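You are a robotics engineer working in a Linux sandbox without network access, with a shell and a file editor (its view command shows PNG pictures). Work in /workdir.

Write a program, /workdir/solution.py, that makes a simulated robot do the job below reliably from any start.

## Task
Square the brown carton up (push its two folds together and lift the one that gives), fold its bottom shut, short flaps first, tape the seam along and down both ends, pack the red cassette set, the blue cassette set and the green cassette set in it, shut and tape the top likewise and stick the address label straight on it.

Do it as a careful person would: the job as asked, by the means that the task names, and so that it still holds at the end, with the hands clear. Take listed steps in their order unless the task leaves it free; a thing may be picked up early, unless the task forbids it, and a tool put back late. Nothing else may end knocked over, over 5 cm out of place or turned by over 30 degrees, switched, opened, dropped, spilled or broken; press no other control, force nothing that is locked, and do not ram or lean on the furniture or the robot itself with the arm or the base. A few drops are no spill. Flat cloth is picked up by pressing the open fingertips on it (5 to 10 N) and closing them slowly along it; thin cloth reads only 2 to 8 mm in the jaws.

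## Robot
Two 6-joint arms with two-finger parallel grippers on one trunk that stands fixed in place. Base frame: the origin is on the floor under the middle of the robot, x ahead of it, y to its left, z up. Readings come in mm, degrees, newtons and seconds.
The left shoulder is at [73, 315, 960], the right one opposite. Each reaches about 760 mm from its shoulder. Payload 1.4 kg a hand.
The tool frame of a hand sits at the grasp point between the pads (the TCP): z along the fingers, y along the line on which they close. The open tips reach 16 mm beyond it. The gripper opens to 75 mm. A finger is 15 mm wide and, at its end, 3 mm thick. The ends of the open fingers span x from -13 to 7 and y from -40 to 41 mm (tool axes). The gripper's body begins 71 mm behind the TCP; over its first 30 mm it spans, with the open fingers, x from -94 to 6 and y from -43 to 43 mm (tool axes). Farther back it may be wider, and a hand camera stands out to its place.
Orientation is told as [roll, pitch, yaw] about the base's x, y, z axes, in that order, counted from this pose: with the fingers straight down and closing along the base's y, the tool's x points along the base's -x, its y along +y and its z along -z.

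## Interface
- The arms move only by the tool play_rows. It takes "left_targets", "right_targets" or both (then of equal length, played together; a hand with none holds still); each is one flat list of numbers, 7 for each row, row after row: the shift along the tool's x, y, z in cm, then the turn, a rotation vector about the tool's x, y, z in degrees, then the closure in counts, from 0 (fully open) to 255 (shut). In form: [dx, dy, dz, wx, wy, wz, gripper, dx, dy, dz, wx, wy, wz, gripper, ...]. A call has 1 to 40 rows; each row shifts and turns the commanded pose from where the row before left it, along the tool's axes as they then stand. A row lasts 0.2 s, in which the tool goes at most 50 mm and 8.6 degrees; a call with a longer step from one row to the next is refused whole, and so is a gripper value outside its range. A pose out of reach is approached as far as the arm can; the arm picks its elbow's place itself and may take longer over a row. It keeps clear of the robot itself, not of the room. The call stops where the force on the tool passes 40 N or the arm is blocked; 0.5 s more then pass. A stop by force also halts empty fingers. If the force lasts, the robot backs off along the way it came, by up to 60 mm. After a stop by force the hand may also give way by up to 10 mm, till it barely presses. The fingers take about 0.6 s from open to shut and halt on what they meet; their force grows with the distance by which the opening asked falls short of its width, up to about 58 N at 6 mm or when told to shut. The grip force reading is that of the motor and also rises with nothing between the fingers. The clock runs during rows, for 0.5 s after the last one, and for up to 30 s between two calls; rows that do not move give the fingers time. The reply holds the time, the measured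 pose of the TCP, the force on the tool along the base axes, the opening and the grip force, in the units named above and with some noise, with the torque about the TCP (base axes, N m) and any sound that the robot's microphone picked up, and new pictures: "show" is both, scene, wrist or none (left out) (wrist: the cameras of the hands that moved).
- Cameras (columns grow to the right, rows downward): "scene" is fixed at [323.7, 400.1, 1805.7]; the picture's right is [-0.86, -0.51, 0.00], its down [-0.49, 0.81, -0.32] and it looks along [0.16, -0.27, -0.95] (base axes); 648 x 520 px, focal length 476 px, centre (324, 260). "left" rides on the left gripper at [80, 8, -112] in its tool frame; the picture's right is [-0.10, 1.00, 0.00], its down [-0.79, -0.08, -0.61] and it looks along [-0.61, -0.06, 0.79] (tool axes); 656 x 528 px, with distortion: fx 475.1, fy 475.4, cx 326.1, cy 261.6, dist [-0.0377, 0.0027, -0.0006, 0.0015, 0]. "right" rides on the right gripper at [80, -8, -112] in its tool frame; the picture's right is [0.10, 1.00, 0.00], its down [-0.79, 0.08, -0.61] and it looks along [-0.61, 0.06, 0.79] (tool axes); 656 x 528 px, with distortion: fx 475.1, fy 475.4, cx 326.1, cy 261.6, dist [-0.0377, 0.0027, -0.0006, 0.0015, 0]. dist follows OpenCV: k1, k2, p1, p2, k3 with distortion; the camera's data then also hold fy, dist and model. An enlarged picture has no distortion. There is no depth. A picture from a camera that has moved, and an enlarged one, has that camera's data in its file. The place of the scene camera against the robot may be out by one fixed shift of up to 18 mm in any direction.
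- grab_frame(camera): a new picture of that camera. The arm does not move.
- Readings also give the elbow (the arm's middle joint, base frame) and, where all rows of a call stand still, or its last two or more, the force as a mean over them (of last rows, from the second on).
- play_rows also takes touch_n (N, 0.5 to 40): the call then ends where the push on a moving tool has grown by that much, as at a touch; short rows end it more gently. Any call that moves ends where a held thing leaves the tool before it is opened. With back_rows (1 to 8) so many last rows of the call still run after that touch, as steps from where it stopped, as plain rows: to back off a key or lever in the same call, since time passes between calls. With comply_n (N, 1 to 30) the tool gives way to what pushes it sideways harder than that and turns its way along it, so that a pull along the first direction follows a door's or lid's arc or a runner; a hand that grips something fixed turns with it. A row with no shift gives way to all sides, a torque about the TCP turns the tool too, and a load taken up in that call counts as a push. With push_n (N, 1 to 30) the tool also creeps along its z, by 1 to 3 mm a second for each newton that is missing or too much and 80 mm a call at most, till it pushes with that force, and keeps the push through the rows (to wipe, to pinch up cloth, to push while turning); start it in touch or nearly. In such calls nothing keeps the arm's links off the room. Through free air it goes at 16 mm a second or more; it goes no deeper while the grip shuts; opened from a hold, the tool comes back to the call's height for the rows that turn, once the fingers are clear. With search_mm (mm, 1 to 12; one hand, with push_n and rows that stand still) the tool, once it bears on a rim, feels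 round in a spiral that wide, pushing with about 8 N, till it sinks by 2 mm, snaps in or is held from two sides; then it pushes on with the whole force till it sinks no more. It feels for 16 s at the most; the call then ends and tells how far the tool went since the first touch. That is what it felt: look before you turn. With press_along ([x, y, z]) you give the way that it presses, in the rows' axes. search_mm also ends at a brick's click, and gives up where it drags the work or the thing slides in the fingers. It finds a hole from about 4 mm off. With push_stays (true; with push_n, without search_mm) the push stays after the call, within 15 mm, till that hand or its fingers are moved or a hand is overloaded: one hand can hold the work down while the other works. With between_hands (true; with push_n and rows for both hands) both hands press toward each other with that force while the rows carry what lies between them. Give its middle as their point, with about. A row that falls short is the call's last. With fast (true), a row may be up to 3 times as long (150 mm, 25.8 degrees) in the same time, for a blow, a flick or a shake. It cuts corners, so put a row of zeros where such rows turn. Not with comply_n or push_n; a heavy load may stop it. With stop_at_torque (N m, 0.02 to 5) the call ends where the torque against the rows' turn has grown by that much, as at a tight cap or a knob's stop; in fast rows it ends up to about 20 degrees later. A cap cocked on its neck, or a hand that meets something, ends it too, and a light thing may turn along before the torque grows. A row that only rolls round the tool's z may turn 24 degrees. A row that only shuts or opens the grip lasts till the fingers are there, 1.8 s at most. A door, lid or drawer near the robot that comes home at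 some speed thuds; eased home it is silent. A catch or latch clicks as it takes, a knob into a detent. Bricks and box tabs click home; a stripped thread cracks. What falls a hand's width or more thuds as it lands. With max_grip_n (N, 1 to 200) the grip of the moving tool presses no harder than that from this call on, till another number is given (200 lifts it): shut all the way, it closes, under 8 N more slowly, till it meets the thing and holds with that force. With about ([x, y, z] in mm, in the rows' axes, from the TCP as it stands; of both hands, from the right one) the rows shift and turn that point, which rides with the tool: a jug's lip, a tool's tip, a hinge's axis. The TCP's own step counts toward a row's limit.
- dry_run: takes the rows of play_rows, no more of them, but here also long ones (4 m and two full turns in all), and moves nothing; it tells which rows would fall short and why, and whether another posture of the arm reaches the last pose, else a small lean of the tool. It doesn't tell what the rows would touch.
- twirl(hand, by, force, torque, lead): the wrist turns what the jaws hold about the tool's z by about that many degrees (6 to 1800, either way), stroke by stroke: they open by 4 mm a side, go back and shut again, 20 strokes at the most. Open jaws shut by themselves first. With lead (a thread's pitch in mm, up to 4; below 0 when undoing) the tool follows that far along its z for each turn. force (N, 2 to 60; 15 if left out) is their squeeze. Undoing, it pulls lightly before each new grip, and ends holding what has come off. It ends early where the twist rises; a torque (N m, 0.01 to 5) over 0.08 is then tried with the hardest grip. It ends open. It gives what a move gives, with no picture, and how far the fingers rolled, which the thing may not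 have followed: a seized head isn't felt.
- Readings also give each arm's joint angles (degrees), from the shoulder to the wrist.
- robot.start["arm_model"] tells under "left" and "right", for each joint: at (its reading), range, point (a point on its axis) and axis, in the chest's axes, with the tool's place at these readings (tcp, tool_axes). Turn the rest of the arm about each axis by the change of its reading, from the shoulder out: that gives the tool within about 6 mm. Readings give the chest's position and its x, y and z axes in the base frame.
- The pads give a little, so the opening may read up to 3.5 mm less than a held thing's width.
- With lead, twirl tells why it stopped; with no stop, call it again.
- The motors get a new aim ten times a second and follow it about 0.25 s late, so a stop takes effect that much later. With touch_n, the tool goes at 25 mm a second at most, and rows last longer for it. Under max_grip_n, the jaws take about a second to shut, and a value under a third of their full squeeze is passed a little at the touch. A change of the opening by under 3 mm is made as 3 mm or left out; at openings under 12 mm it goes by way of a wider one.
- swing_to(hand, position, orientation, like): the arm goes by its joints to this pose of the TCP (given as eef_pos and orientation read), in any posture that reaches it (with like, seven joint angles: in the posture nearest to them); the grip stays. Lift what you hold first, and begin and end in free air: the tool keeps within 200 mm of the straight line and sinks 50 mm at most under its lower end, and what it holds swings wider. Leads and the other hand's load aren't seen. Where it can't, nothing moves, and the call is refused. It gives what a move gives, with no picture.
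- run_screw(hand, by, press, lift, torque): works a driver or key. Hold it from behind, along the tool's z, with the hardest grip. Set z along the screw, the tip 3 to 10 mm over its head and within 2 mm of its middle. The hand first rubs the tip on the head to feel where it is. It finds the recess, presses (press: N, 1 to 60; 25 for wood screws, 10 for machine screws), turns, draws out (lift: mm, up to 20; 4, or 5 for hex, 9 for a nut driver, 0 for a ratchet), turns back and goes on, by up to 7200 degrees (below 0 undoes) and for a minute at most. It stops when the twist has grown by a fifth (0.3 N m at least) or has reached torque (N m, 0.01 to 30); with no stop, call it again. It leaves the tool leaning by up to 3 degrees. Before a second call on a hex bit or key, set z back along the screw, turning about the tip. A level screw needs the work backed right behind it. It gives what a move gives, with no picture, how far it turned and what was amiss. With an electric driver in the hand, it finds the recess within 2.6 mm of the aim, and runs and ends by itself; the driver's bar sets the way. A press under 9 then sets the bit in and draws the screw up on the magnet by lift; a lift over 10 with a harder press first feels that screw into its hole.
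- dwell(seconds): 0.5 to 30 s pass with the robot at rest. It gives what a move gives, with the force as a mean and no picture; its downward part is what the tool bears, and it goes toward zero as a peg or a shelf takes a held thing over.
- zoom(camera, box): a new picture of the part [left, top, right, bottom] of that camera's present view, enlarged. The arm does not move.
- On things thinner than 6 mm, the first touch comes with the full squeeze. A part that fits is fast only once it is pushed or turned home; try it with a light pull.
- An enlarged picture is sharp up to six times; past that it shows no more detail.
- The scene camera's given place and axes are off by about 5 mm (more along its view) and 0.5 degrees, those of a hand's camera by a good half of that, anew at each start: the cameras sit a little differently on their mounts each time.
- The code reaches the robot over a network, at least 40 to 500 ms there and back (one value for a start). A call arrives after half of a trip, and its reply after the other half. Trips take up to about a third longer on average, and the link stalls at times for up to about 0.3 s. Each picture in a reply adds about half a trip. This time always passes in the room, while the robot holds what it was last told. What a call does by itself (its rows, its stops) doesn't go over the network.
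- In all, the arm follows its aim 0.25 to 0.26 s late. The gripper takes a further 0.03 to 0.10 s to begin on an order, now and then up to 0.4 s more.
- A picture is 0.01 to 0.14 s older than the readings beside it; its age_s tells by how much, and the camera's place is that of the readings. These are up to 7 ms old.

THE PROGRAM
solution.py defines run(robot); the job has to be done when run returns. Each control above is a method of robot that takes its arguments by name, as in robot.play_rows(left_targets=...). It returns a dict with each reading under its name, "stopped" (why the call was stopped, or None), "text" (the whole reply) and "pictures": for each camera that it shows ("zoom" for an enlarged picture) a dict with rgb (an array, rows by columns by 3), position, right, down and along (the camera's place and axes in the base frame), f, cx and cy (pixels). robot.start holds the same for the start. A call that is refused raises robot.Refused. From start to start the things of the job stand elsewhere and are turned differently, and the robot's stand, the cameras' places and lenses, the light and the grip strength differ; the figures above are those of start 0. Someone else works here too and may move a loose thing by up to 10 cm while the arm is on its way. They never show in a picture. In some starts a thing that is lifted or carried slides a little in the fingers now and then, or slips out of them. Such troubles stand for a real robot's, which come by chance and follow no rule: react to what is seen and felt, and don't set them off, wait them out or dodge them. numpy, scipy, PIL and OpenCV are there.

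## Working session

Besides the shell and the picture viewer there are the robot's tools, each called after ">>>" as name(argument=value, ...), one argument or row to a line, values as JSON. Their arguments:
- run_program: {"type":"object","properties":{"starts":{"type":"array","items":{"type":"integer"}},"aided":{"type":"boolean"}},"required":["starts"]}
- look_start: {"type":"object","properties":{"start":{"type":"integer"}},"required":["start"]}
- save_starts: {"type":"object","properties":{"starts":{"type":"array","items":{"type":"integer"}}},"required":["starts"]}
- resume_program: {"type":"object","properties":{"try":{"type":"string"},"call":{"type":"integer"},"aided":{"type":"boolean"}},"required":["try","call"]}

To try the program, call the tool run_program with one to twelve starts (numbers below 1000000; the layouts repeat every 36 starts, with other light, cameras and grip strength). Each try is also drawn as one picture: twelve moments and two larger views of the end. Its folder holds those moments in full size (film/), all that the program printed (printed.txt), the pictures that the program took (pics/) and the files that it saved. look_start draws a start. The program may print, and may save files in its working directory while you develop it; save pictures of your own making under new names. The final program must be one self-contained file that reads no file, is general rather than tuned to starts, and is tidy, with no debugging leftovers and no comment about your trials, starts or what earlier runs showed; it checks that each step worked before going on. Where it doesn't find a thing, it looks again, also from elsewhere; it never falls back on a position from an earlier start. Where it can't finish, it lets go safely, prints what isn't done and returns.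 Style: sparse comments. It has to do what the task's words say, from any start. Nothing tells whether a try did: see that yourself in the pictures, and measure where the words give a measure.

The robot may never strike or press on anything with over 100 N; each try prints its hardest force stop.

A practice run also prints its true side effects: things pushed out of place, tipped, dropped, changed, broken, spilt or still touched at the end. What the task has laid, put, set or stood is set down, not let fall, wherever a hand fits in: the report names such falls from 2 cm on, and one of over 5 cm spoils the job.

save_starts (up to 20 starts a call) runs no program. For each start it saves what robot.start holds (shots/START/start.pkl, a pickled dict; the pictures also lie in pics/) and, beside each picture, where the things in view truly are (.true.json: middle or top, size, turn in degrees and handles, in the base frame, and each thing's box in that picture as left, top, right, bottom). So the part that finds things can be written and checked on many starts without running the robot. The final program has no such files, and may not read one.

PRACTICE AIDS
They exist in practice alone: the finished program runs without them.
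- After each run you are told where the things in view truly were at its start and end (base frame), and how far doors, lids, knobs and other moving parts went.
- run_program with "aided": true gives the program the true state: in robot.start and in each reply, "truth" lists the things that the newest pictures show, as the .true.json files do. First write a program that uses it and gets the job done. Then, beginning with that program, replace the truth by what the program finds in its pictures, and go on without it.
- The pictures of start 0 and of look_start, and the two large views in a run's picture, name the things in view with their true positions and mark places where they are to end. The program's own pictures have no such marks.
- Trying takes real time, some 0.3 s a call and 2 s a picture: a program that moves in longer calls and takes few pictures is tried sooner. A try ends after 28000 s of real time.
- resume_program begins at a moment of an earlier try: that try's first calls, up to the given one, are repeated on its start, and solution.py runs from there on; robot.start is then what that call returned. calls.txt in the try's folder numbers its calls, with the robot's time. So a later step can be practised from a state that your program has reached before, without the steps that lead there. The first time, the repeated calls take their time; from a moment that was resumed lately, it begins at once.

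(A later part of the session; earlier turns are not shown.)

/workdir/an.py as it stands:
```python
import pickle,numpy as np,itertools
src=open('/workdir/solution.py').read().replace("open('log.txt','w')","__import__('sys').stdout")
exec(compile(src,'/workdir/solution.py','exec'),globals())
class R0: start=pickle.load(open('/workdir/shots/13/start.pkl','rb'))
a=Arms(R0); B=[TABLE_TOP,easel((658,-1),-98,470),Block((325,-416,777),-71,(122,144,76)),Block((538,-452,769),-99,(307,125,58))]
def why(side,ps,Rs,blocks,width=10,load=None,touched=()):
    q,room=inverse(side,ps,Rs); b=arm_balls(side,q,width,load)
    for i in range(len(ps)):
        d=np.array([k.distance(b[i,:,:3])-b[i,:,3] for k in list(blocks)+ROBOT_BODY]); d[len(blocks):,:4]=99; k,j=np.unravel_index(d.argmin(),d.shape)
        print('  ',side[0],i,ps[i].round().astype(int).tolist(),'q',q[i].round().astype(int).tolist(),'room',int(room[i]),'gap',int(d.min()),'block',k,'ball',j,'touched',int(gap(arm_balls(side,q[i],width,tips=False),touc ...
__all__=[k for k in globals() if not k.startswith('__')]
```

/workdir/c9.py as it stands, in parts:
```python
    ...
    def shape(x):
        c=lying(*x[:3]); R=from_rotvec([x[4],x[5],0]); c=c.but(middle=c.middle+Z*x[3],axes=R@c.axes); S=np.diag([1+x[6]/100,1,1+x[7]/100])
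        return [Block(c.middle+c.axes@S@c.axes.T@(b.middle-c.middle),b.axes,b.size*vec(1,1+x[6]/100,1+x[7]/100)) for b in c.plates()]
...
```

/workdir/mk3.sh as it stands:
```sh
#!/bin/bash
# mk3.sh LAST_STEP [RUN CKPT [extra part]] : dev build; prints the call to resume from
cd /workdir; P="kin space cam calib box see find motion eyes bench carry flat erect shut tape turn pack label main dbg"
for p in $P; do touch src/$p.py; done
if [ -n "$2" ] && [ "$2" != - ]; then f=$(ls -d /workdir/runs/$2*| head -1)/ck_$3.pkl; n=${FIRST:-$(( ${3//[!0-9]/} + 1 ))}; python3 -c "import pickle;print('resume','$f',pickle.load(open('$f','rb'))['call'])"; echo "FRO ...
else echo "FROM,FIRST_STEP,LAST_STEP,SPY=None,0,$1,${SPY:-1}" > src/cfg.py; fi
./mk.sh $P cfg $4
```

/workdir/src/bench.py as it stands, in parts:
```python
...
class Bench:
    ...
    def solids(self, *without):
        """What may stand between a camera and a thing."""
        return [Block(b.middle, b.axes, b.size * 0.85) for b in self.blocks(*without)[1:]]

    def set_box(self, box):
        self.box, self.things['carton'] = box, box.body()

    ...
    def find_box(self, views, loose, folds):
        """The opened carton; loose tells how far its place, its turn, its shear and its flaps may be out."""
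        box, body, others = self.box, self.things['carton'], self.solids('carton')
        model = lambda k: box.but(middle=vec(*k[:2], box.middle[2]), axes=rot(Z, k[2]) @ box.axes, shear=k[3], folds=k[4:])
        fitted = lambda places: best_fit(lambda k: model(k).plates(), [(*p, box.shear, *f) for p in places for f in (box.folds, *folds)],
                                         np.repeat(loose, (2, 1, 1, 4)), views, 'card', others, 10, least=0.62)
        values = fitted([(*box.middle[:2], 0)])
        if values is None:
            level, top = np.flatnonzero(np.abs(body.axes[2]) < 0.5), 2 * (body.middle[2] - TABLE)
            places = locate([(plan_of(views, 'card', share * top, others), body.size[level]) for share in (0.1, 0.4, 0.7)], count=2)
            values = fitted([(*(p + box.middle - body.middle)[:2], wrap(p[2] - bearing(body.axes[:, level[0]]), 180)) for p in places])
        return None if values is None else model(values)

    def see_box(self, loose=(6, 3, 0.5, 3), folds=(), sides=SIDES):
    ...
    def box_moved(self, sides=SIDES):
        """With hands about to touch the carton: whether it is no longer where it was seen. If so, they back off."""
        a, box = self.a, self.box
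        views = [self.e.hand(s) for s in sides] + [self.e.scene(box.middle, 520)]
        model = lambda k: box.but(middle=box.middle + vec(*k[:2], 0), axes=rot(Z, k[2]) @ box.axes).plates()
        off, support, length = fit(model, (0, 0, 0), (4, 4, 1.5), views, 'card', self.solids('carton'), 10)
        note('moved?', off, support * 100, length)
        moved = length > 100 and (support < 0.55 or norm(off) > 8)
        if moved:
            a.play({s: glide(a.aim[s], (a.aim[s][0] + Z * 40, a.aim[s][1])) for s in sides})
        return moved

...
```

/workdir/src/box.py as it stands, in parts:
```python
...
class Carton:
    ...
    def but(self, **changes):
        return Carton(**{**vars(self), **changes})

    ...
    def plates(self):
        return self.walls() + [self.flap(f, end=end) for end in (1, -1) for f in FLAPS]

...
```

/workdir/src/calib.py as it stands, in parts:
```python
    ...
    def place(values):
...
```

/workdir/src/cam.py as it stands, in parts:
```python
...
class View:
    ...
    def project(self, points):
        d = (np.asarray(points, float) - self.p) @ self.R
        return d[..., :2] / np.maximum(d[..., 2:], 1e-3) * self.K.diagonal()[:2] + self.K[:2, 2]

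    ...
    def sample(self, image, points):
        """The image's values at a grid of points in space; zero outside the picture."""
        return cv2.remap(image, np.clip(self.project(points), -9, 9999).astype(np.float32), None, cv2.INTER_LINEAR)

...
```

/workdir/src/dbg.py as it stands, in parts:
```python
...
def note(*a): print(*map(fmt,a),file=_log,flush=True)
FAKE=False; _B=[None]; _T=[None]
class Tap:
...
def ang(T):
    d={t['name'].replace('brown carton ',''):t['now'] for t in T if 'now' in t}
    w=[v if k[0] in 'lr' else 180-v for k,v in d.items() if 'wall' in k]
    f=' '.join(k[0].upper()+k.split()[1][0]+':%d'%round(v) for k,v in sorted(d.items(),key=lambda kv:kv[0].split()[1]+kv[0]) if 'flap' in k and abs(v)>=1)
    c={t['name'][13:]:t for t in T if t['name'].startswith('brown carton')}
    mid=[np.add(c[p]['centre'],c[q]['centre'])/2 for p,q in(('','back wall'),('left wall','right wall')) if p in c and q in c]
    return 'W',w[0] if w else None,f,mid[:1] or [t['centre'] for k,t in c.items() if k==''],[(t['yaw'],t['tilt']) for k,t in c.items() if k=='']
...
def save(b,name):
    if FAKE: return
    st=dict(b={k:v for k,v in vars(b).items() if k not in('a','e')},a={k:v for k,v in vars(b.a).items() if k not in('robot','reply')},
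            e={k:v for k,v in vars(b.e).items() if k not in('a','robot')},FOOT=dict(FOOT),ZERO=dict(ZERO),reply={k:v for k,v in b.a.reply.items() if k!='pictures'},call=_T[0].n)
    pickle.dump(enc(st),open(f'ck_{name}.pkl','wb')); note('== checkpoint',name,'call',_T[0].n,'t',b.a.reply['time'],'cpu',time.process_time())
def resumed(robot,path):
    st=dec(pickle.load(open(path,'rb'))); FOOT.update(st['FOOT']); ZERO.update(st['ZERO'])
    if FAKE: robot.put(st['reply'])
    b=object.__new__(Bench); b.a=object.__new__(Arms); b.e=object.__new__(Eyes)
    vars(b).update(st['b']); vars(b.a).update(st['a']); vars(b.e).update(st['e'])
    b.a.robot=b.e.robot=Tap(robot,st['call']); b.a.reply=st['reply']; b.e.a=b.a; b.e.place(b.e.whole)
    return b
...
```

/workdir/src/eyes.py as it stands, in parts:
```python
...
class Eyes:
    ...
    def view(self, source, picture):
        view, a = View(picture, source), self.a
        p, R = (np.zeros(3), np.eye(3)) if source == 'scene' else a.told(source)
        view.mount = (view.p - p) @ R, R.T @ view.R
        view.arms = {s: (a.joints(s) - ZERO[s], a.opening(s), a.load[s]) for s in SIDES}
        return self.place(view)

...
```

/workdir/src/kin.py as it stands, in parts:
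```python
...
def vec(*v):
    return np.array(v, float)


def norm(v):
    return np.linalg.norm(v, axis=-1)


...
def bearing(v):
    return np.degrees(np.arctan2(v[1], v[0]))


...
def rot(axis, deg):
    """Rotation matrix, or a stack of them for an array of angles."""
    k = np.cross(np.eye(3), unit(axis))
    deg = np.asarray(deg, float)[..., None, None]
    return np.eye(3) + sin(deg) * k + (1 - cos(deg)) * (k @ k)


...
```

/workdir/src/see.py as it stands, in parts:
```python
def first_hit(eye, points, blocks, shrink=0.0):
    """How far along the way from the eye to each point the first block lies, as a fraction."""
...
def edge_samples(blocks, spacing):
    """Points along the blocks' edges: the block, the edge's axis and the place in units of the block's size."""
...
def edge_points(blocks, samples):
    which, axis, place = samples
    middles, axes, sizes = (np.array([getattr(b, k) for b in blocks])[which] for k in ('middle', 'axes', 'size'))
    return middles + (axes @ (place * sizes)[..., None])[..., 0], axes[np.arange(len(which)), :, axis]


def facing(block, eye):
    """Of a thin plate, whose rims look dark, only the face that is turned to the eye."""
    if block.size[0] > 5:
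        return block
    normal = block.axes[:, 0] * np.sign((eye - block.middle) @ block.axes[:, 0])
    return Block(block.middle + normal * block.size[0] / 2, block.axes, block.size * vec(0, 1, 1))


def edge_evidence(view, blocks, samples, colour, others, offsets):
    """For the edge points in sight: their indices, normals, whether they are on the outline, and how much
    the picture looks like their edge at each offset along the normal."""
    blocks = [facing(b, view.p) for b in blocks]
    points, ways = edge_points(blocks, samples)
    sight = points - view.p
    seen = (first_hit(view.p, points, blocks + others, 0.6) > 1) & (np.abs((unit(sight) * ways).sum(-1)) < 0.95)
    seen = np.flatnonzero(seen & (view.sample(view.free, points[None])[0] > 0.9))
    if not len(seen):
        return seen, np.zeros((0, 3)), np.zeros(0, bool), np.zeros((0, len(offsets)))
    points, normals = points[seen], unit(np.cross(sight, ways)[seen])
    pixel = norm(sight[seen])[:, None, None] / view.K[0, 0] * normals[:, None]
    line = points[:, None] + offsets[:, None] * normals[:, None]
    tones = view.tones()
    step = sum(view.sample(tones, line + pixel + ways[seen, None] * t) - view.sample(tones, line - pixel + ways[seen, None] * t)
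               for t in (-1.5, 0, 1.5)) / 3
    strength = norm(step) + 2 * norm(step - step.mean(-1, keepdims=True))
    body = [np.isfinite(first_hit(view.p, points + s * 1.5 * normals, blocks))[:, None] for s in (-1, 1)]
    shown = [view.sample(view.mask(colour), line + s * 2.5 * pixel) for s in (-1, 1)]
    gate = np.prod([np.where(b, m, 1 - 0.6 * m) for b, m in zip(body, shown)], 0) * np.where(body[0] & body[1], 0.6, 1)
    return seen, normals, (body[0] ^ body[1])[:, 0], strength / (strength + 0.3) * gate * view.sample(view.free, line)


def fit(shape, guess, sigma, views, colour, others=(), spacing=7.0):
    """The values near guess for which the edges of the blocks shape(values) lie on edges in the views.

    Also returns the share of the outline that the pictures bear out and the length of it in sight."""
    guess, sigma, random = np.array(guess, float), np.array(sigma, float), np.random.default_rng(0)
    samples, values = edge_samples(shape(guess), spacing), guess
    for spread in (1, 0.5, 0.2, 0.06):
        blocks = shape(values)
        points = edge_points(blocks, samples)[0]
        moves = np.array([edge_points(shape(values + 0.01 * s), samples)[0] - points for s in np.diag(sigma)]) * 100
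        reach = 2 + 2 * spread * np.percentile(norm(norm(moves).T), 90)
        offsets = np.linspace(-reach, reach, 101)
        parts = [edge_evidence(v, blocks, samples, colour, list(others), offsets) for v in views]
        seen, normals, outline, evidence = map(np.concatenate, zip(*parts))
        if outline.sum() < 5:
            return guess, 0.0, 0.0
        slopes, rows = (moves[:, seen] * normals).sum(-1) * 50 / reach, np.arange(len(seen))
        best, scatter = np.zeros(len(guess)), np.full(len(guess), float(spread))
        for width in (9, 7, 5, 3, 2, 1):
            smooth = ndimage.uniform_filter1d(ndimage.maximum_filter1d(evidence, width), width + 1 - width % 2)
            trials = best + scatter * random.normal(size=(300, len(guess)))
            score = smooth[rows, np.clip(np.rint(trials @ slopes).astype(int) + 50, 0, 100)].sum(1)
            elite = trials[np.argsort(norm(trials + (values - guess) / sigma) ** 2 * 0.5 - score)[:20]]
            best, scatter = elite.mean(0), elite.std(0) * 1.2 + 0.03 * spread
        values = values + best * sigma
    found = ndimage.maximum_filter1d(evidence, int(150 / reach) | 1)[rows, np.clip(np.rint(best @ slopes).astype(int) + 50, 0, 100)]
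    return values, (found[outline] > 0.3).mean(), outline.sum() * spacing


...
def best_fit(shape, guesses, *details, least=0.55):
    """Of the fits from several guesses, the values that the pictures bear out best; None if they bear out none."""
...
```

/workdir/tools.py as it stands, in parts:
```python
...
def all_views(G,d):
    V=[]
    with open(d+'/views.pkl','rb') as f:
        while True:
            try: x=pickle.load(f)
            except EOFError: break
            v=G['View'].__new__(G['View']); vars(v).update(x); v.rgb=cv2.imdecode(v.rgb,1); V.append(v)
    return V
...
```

View /tmp/m.png

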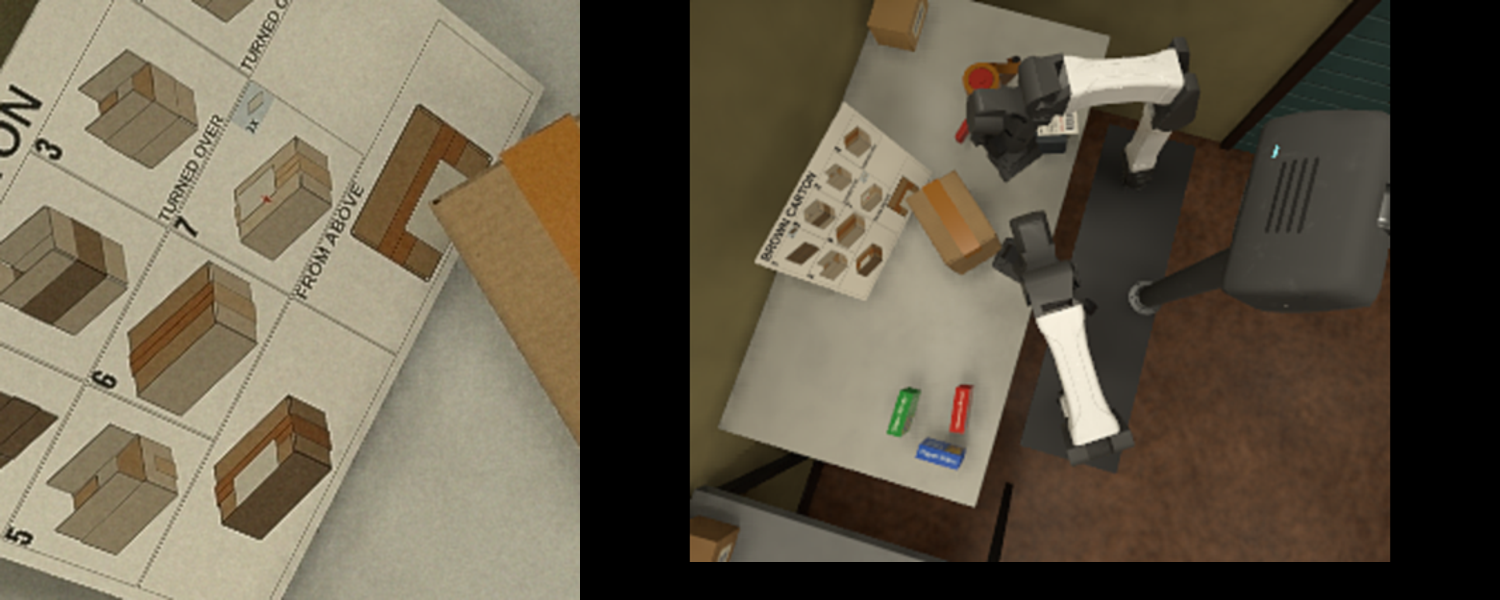

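```bash
cd /workdir && grep -n "def all_views" -A14 tools.py; cat > /tmp/r1.py <<'EOF'
import sys; sys.path.insert(0,'/workdir')
from an import *
import tools
from PIL import Image
b=resumed(R0,'/workdir/runs/068_start13/ck_7.pkl')
V=tools.all_views(globals(),'/workdir/runs/068_start13')
box=b.box; ims=[]
for v in V[-9:]:
    b.e.place(v)
    ys,zs=np.meshgrid(np.arange(-90,90,.5),np.arange(70,-130,-.5))
    pts=box.middle+np.stack([np.full_like(ys,-103.5),-ys,zs],-1)@box.axes.T
    im=v.sample(v.rgb,pts)
    for z in range(-50,51,10): cv2.line(im,(0,int((70-z)*2)),(14 if z else 30,int((70-z)*2)),(255,255,0))
    ims.append(im)
Image.fromarray(np.hstack([ims[i] for i in (0,3,6,7)])).save('/tmp/m.png')
EOF
python3 /tmp/r1.py
```

```text
34:def all_views(G,d):
35-    V=[]
36-    with open(d+'/views.pkl','rb') as f:
37-        while True:
38-            try: x=pickle.load(f)
39-            except EOFError: break
40-            v=G['View'].__new__(G['View']); vars(v).update(x); v.rgb=cv2.imdecode(v.rgb,1); V.append(v)
41-    return V
42-def survey(G,d):
43-    F,Zr,er,wh,marks=pickle.load(open(d+'/cal.pkl','rb')); G['FOOT'].update(F); G['ZERO'].update(Zr)
44-    e=G['Eyes'].__new__(G['Eyes']); e.error,e.white=er,wh
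45-    class A:
46-        def resume(s): pass
47-    e.a=A(); V=[e.place(v) for v in all_views(G,d)[1:]]; e.whole=V[0]
48-    T={}
```

View /tmp/m.png

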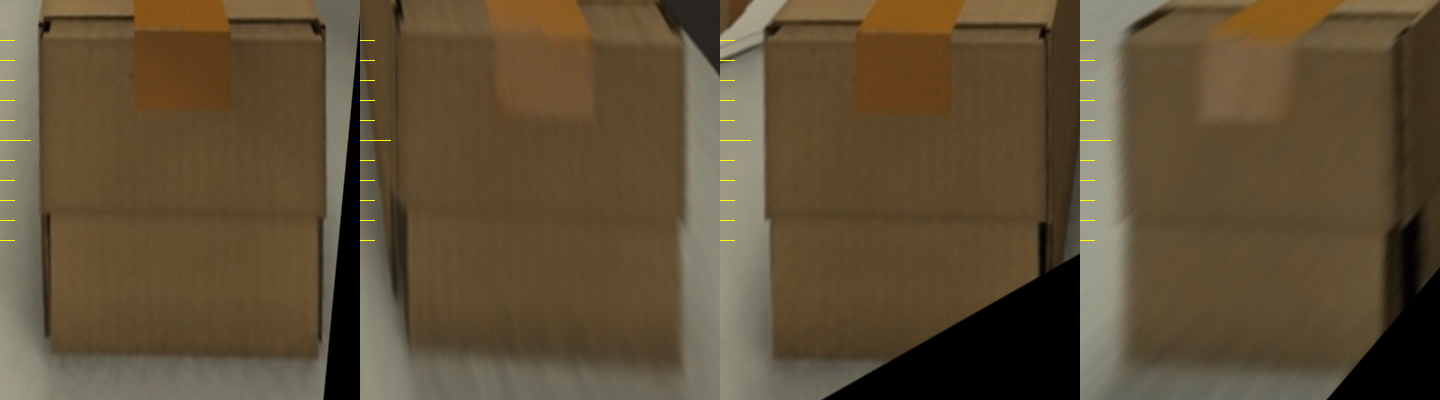

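```bash
cd /workdir && cat > /tmp/r2.py <<'EOF'
import sys; sys.path.insert(0,'/workdir')
from an import *
import tools
from PIL import Image
b=resumed(R0,'/workdir/runs/068_start13/ck_7.pkl')
V=tools.all_views(globals(),'/workdir/runs/068_start13')
box=b.box.but(folds=(90,90,90,90),shear=90); ims=[]
for k in (9,6,3):
    views=[b.e.place(v) for v in V[len(V)-k:len(V)-k+3]]
    model=lambda k: box.but(middle=vec(*k[:2],box.middle[2]+k[3]),axes=rot(Z,k[2])@box.axes)
    for dz in (0.1,4):
        val,sup,ln=fit(lambda k:model(k).plates(),(*box.middle[:2],0,0),(8,8,4,dz),views,'card',b.solids('carton'),10)
        note(k,val,sup*100,ln,[fit(lambda k:model(k).plates(),val,(.1,.1,.1,.1),[v],'card',b.solids('carton'),10)[1]*100 for v in views])
    for v in views:
        im=v.rgb.copy(); bl=[facing(x,v.p) for x in model(val).plates()]; S=edge_samples(bl,10)
        off=np.linspace(-3,3,11); seen,nr,outl,ev=edge_evidence(v,model(val).plates(),edge_samples(model(val).plates(),10),'card',b.solids('carton'),off)
        pts=edge_points(bl,edge_samples(model(val).plates(),10))[0][seen]
        for p,o,e in zip(v.project(pts),outl,ev.max(1)):
            cv2.circle(im,tuple(int(x) for x in p),2 if o else 1,((0,255,0) if e>.3 else (255,0,0)) if o else (0,0,255),-1)
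        c=v.project(box.middle).astype(int); x0,y0=np.clip(c-170,0,[im.shape[1]-340,im.shape[0]-340]); ims.append(cv2.resize(im[y0:y0+340,x0:x0+340],(500,500)))
Image.fromarray(np.vstack([np.hstack(ims[i:i+3]) for i in (0,3)])).save('/tmp/m.png')
EOF
python3 /tmp/r2.py
```

```text
9 [470.7 -56.7   0.3   0.1] 53.9 2950 (48.6 71.3 45.6)
9 [470.6 -57.5  -0.1   6.9] 71.3 2960 (67.9 90.3 55.6)
6 [474.6 -58.8  -2.9   0.1] 58.7 3120 (46.2 68.9 72.9)
6 [472.9 -59.   -1.1   6.5] 70.9 2850 (57.3 85.3 85.4)
3 [475.4 -61.2  -0.4   0.1] 62.3 3080 (70.2 46.2 72.7)
3 [472.9 -60.5  -0.3   5.2] 68.6 3120 (70.4 64.8 72.7)
```

View /tmp/m.png

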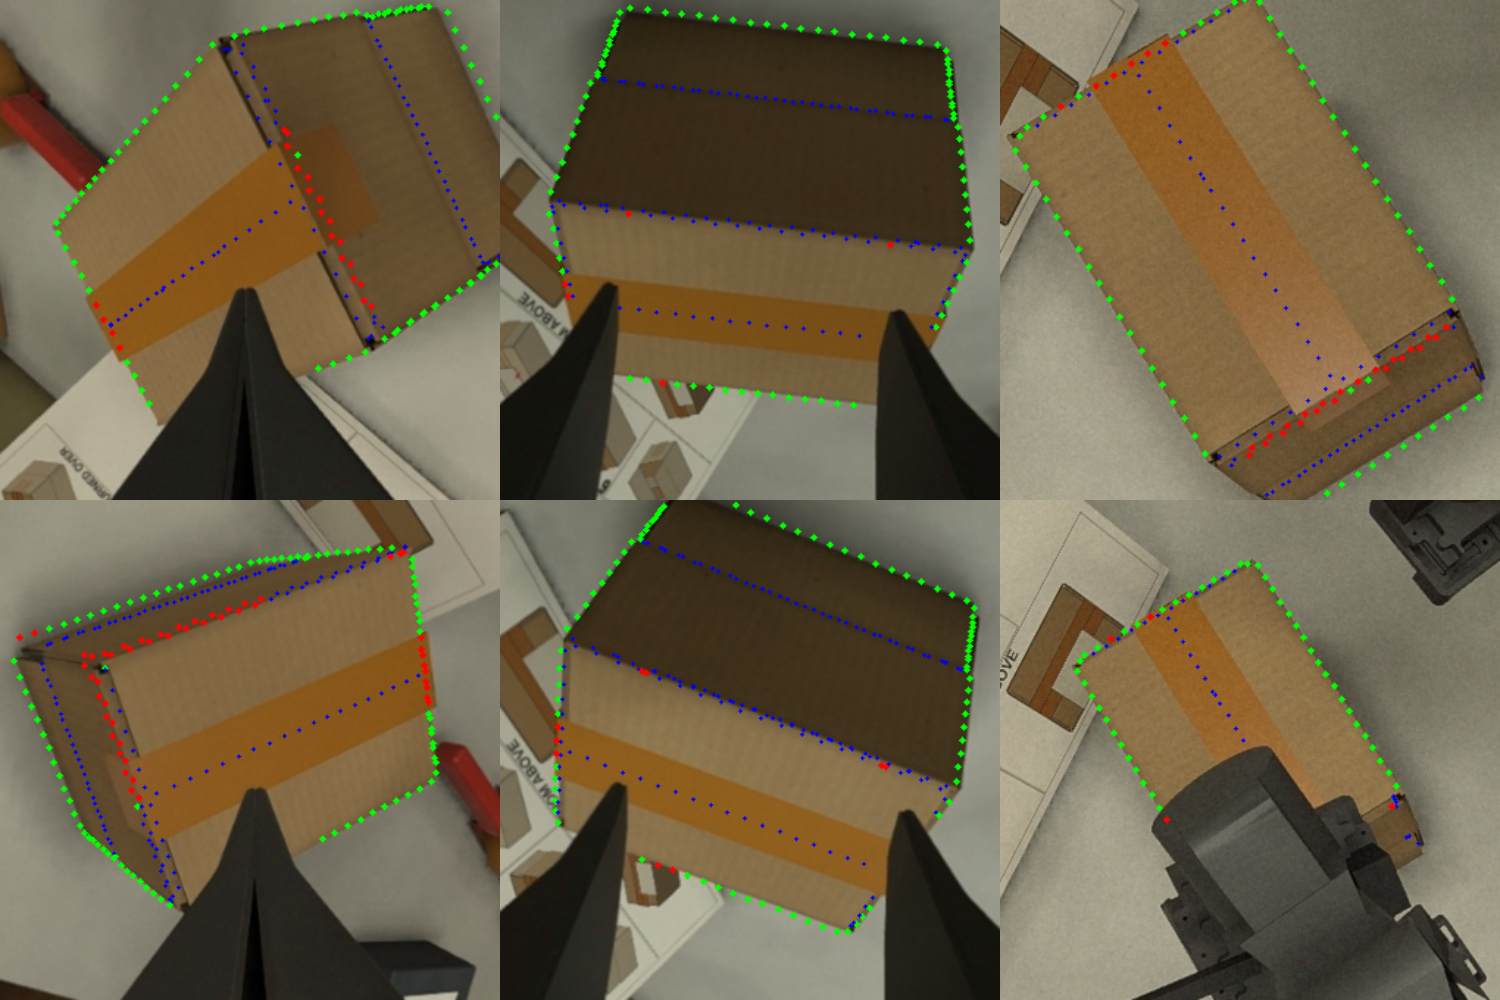

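```bash
cd /workdir && python3 - <<'EOF'
s=open('src/see.py').read()
s=s.replace("""    body = [np.isfinite(first_hit(view.p, points + s * 1.5 * normals, blocks))[:, None] for s in (-1, 1)]
""","""    body = [np.isfinite(first_hit(view.p, points + s * vec(1.5, 7)[:, None, None] * normals, blocks)).any(0)[:, None] for s in (-1, 1)]
""")
open('src/see.py','w').write(s)
s=open('src/bench.py').read()
s=s.replace("""        model = lambda k: box.but(middle=vec(*k[:2], box.middle[2]), axes=rot(Z, k[2]) @ box.axes, shear=k[3], folds=k[4:])
        fitted = lambda places: best_fit(lambda k: model(k).plates(), [(*p, box.shear, *f) for p in places for f in (box.folds, *folds)],
                                         np.repeat(loose, (2, 1, 1, 4)), views, 'card', others, 10, least=0.62)
""","""        model = lambda k: box.but(middle=vec(*k[:2], box.middle[2] + k[8]), axes=rot(Z, k[2]) @ box.axes, shear=k[3], folds=k[4:8])
        fitted = lambda places: best_fit(lambda k: model(k).plates(), [(*p, box.shear, *f, 0) for p in places for f in (box.folds, *folds)],
                                         np.repeat((*loose, 3), (2, 1, 1, 4, 1)), views, 'card', others, 10, least=0.62)
""").replace("""        return None if values is None else model(values)
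""","""        note('  lift', None if values is None else values[8], SUPPORT[0])
        return None if values is None else model([*values[:8], 0])
""").replace("""        model = lambda k: box.but(middle=box.middle + vec(*k[:2], 0), axes=rot(Z, k[2]) @ box.axes).plates()
        off, support, length = fit(model, (0, 0, 0), (4, 4, 1.5), views, 'card', self.solids('carton'), 10)
""","""        model = lambda k: box.but(middle=box.middle + k[:3], axes=rot(Z, k[3]) @ box.axes).plates()
        off, support, length = fit(model, (0, 0, 0, 0), (4, 4, 2, 1.5), views, 'card', self.solids('carton'), 10)
""").replace("norm(off) > 8","norm(off * (1, 1, 0, 1)) > 8")
open('src/bench.py','w').write(s)
s=open('src/see.py').read()
s=s.replace("""            break
    return values""","""            break
    SUPPORT[0] = best * 100
    return values""")
open('src/see.py','w').write(s)
s=open('src/dbg.py').read()
s=s.replace("FAKE=False;","FAKE=False; SUPPORT=[0];")
open('src/dbg.py','w').write(s)
EOF
./mk3.sh 7 063 5; cat > /tmp/r3.py <<'EOF'
import sys; sys.path.insert(0,'/workdir')
from an import *
import tools
for run,ck in (('068','068_start13/ck_6'),('067','063_start13/ck_5'),('064','064_start13/ck_6')):
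  b=resumed(R0,f'/workdir/runs/{ck}.pkl')
  V=tools.all_views(globals(),f'/workdir/runs/{run}_start13')
  for i in range(len(V)-2):
    if [v.source for v in V[i:i+3]]!=['left','right','scene']: continue
    views=[b.e.place(v) for v in V[i:i+3]]; T=ang(views[2].truth); note(run,views[2].n,*T)
    if not T[3]: continue
    m=np.array(T[3][0])+vec(-8,-2,0)
    for f in ((85,85,39,44),(85,85,25,15),(90,90,90,90)):
        if (f[2]==90)!=('Bb:90' in T[2]): continue
        b.set_box(b.box.but(middle=vec(*m[:2],859),folds=f)); x=b.find_box(views,(8,5,1,12 if f[2]<90 else .1),())
        if x: note('     ',x.middle,bearing(x.axes[:,0]),x.shear,x.folds)
EOF
python3 /tmp/r3.py 2>&1 | cut -c1-170
```

```text
resume /workdir/runs/063_start13/ck_5.pkl 273
068 280 W 90.7 Bb:-1 Ft:2 ([472. -52. 859.]) ((-40.0 90))
  lift None 62.0
  lift None 62.0
068 318 W 88.6 Bb:38 Fb:50 Lb:88 Rb:87 Bt:1 ([474. -51. 859.]) ((-41.0 90))
  lift 5.3 96.8
      [464.  -54.9 859. ] -41.3 88.5 [87.4 91.4 38.1 52.8]
  lift 5.4 96.8
      [464.  -54.9 859. ] -41.3 88.6 [87.6 91.  38.1 52.8]
068 325 W 88.6 Bb:38 Fb:50 Lb:88 Rb:87 ([474. -51. 859.]) ((-41.0 90))
  lift 4.9 90.3
      [463.1 -54.9 859. ] -41.4 89.9 [85.7 86.6 36.7 52.4]
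  lift 4.8 89.7
      [463.1 -54.9 859. ] -41.4 89.9 [85.7 89.4 36.6 52.2]
068 362 W 89.4 Bb:44 Fb:52 Lb:87 Rb:86 ([481.  -60.5 859. ]) ((-42.0 90))
  lift 4.7 93.0
      [471.  -64.4 859. ] -42.4 89.8 [85.2 88.9 42.9 55. ]
  lift 4.8 93.0
      [470.9 -64.4 859. ] -42.4 89.9 [85.2 89.3 42.9 55. ]
068 437 W 89.4 Bb:90 Fb:90 Lb:90 Rb:90 Bt:2 Ft:1 ([483.  -55.5 859. ]) ((-41.0 90))
  lift 6.1 89.5
      [472.6 -58.8 859. ] -41.7 88.0 [90. 90. 90. 90.]
068 444 W 89.4 Bb:90 Fb:90 Lb:90 Rb:90 Ft:1 ([483.  -55.5 859. ]) ((-41.0 90))
  lift 5.6 82.3
      [473.3 -59.3 859. ] -42.3 89.4 [90. 90. 90. 90.]
068 451 W 89.4 Bb:90 Fb:90 Lb:90 Rb:90 Bt:2 Ft:1 ([483.  -55.5 859. ]) ((-41.0 90))
  lift 5.9 91.1
      [472.4 -59.8 859. ] -41.0 88.3 [90. 90. 90. 90.]
067 315 W 88.1 Bb:41 Fb:2 Lb:84 Rb:88 ([470.  -39.5 859. ]) ((-47.0 90))
  lift 6.8 75.2
      [458.9 -43.9 859. ] -47.0 87.8 [88.3 87.3 40.1 26.1]
  lift 6.9 94.7
      [458.6 -43.8 859. ] -47.2 87.6 [87.3 87.  40.1  2. ]
067 322 W 88.1 Bb:41 Fb:2 Lb:84 Rb:88 ([470.  -39.5 859. ]) ((-47.0 90))
  lift 5.5 78.9
      [458.7 -44.9 859. ] -47.8 88.8 [88.8 89.7 39.1 37.8]
  lift 5.0 84.7
      [459.  -44.9 859. ] -47.7 88.6 [88.9 89.8 39.1  7.1]
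064 306 W 90.2 Bb:33 Fb:39 Lb:85 Rb:86 Bt:6 Ft:-3 ([488. -21. 859.]) ((-30.0 90))
  lift 5.2 94.5
      [477.9 -24.6 859. ] -30.2 89.6 [85.7 88.9 33.5 40.4]
  lift 5.2 94.5
      [477.9 -24.6 859. ] -30.2 89.5 [85.8 88.8 33.6 40.2]
064 374 W 90.0 Bb:90 Fb:90 Lb:90 Rb:90 Bt:7 Ft:-4 ([484.5  -9.5 859. ]) ((-28.0 90))
  lift 5.9 79.2
      [474.2 -13.1 859. ] -28.0 88.8 [90. 90. 90. 90.]
064 382 W 90.0 Bb:90 Fb:90 Lb:90 Rb:90 Ft:-4 ([484.5  -9.5 859. ]) ((-28.0 90))
  lift 3.7 79.9
      [474.6 -14.2 859. ] -28.3 89.5 [90. 90. 90. 90.]
064 389 W 90.0 Bb:90 Fb:90 Lb:90 Rb:90 Bt:7 Ft:-4 ([484.5  -9.5 859. ]) ((-28.0 90))
  lift 4.8 92.3
      [473.8 -14.5 859. ] -27.5 89.0 [90. 90. 90. 90.]
```

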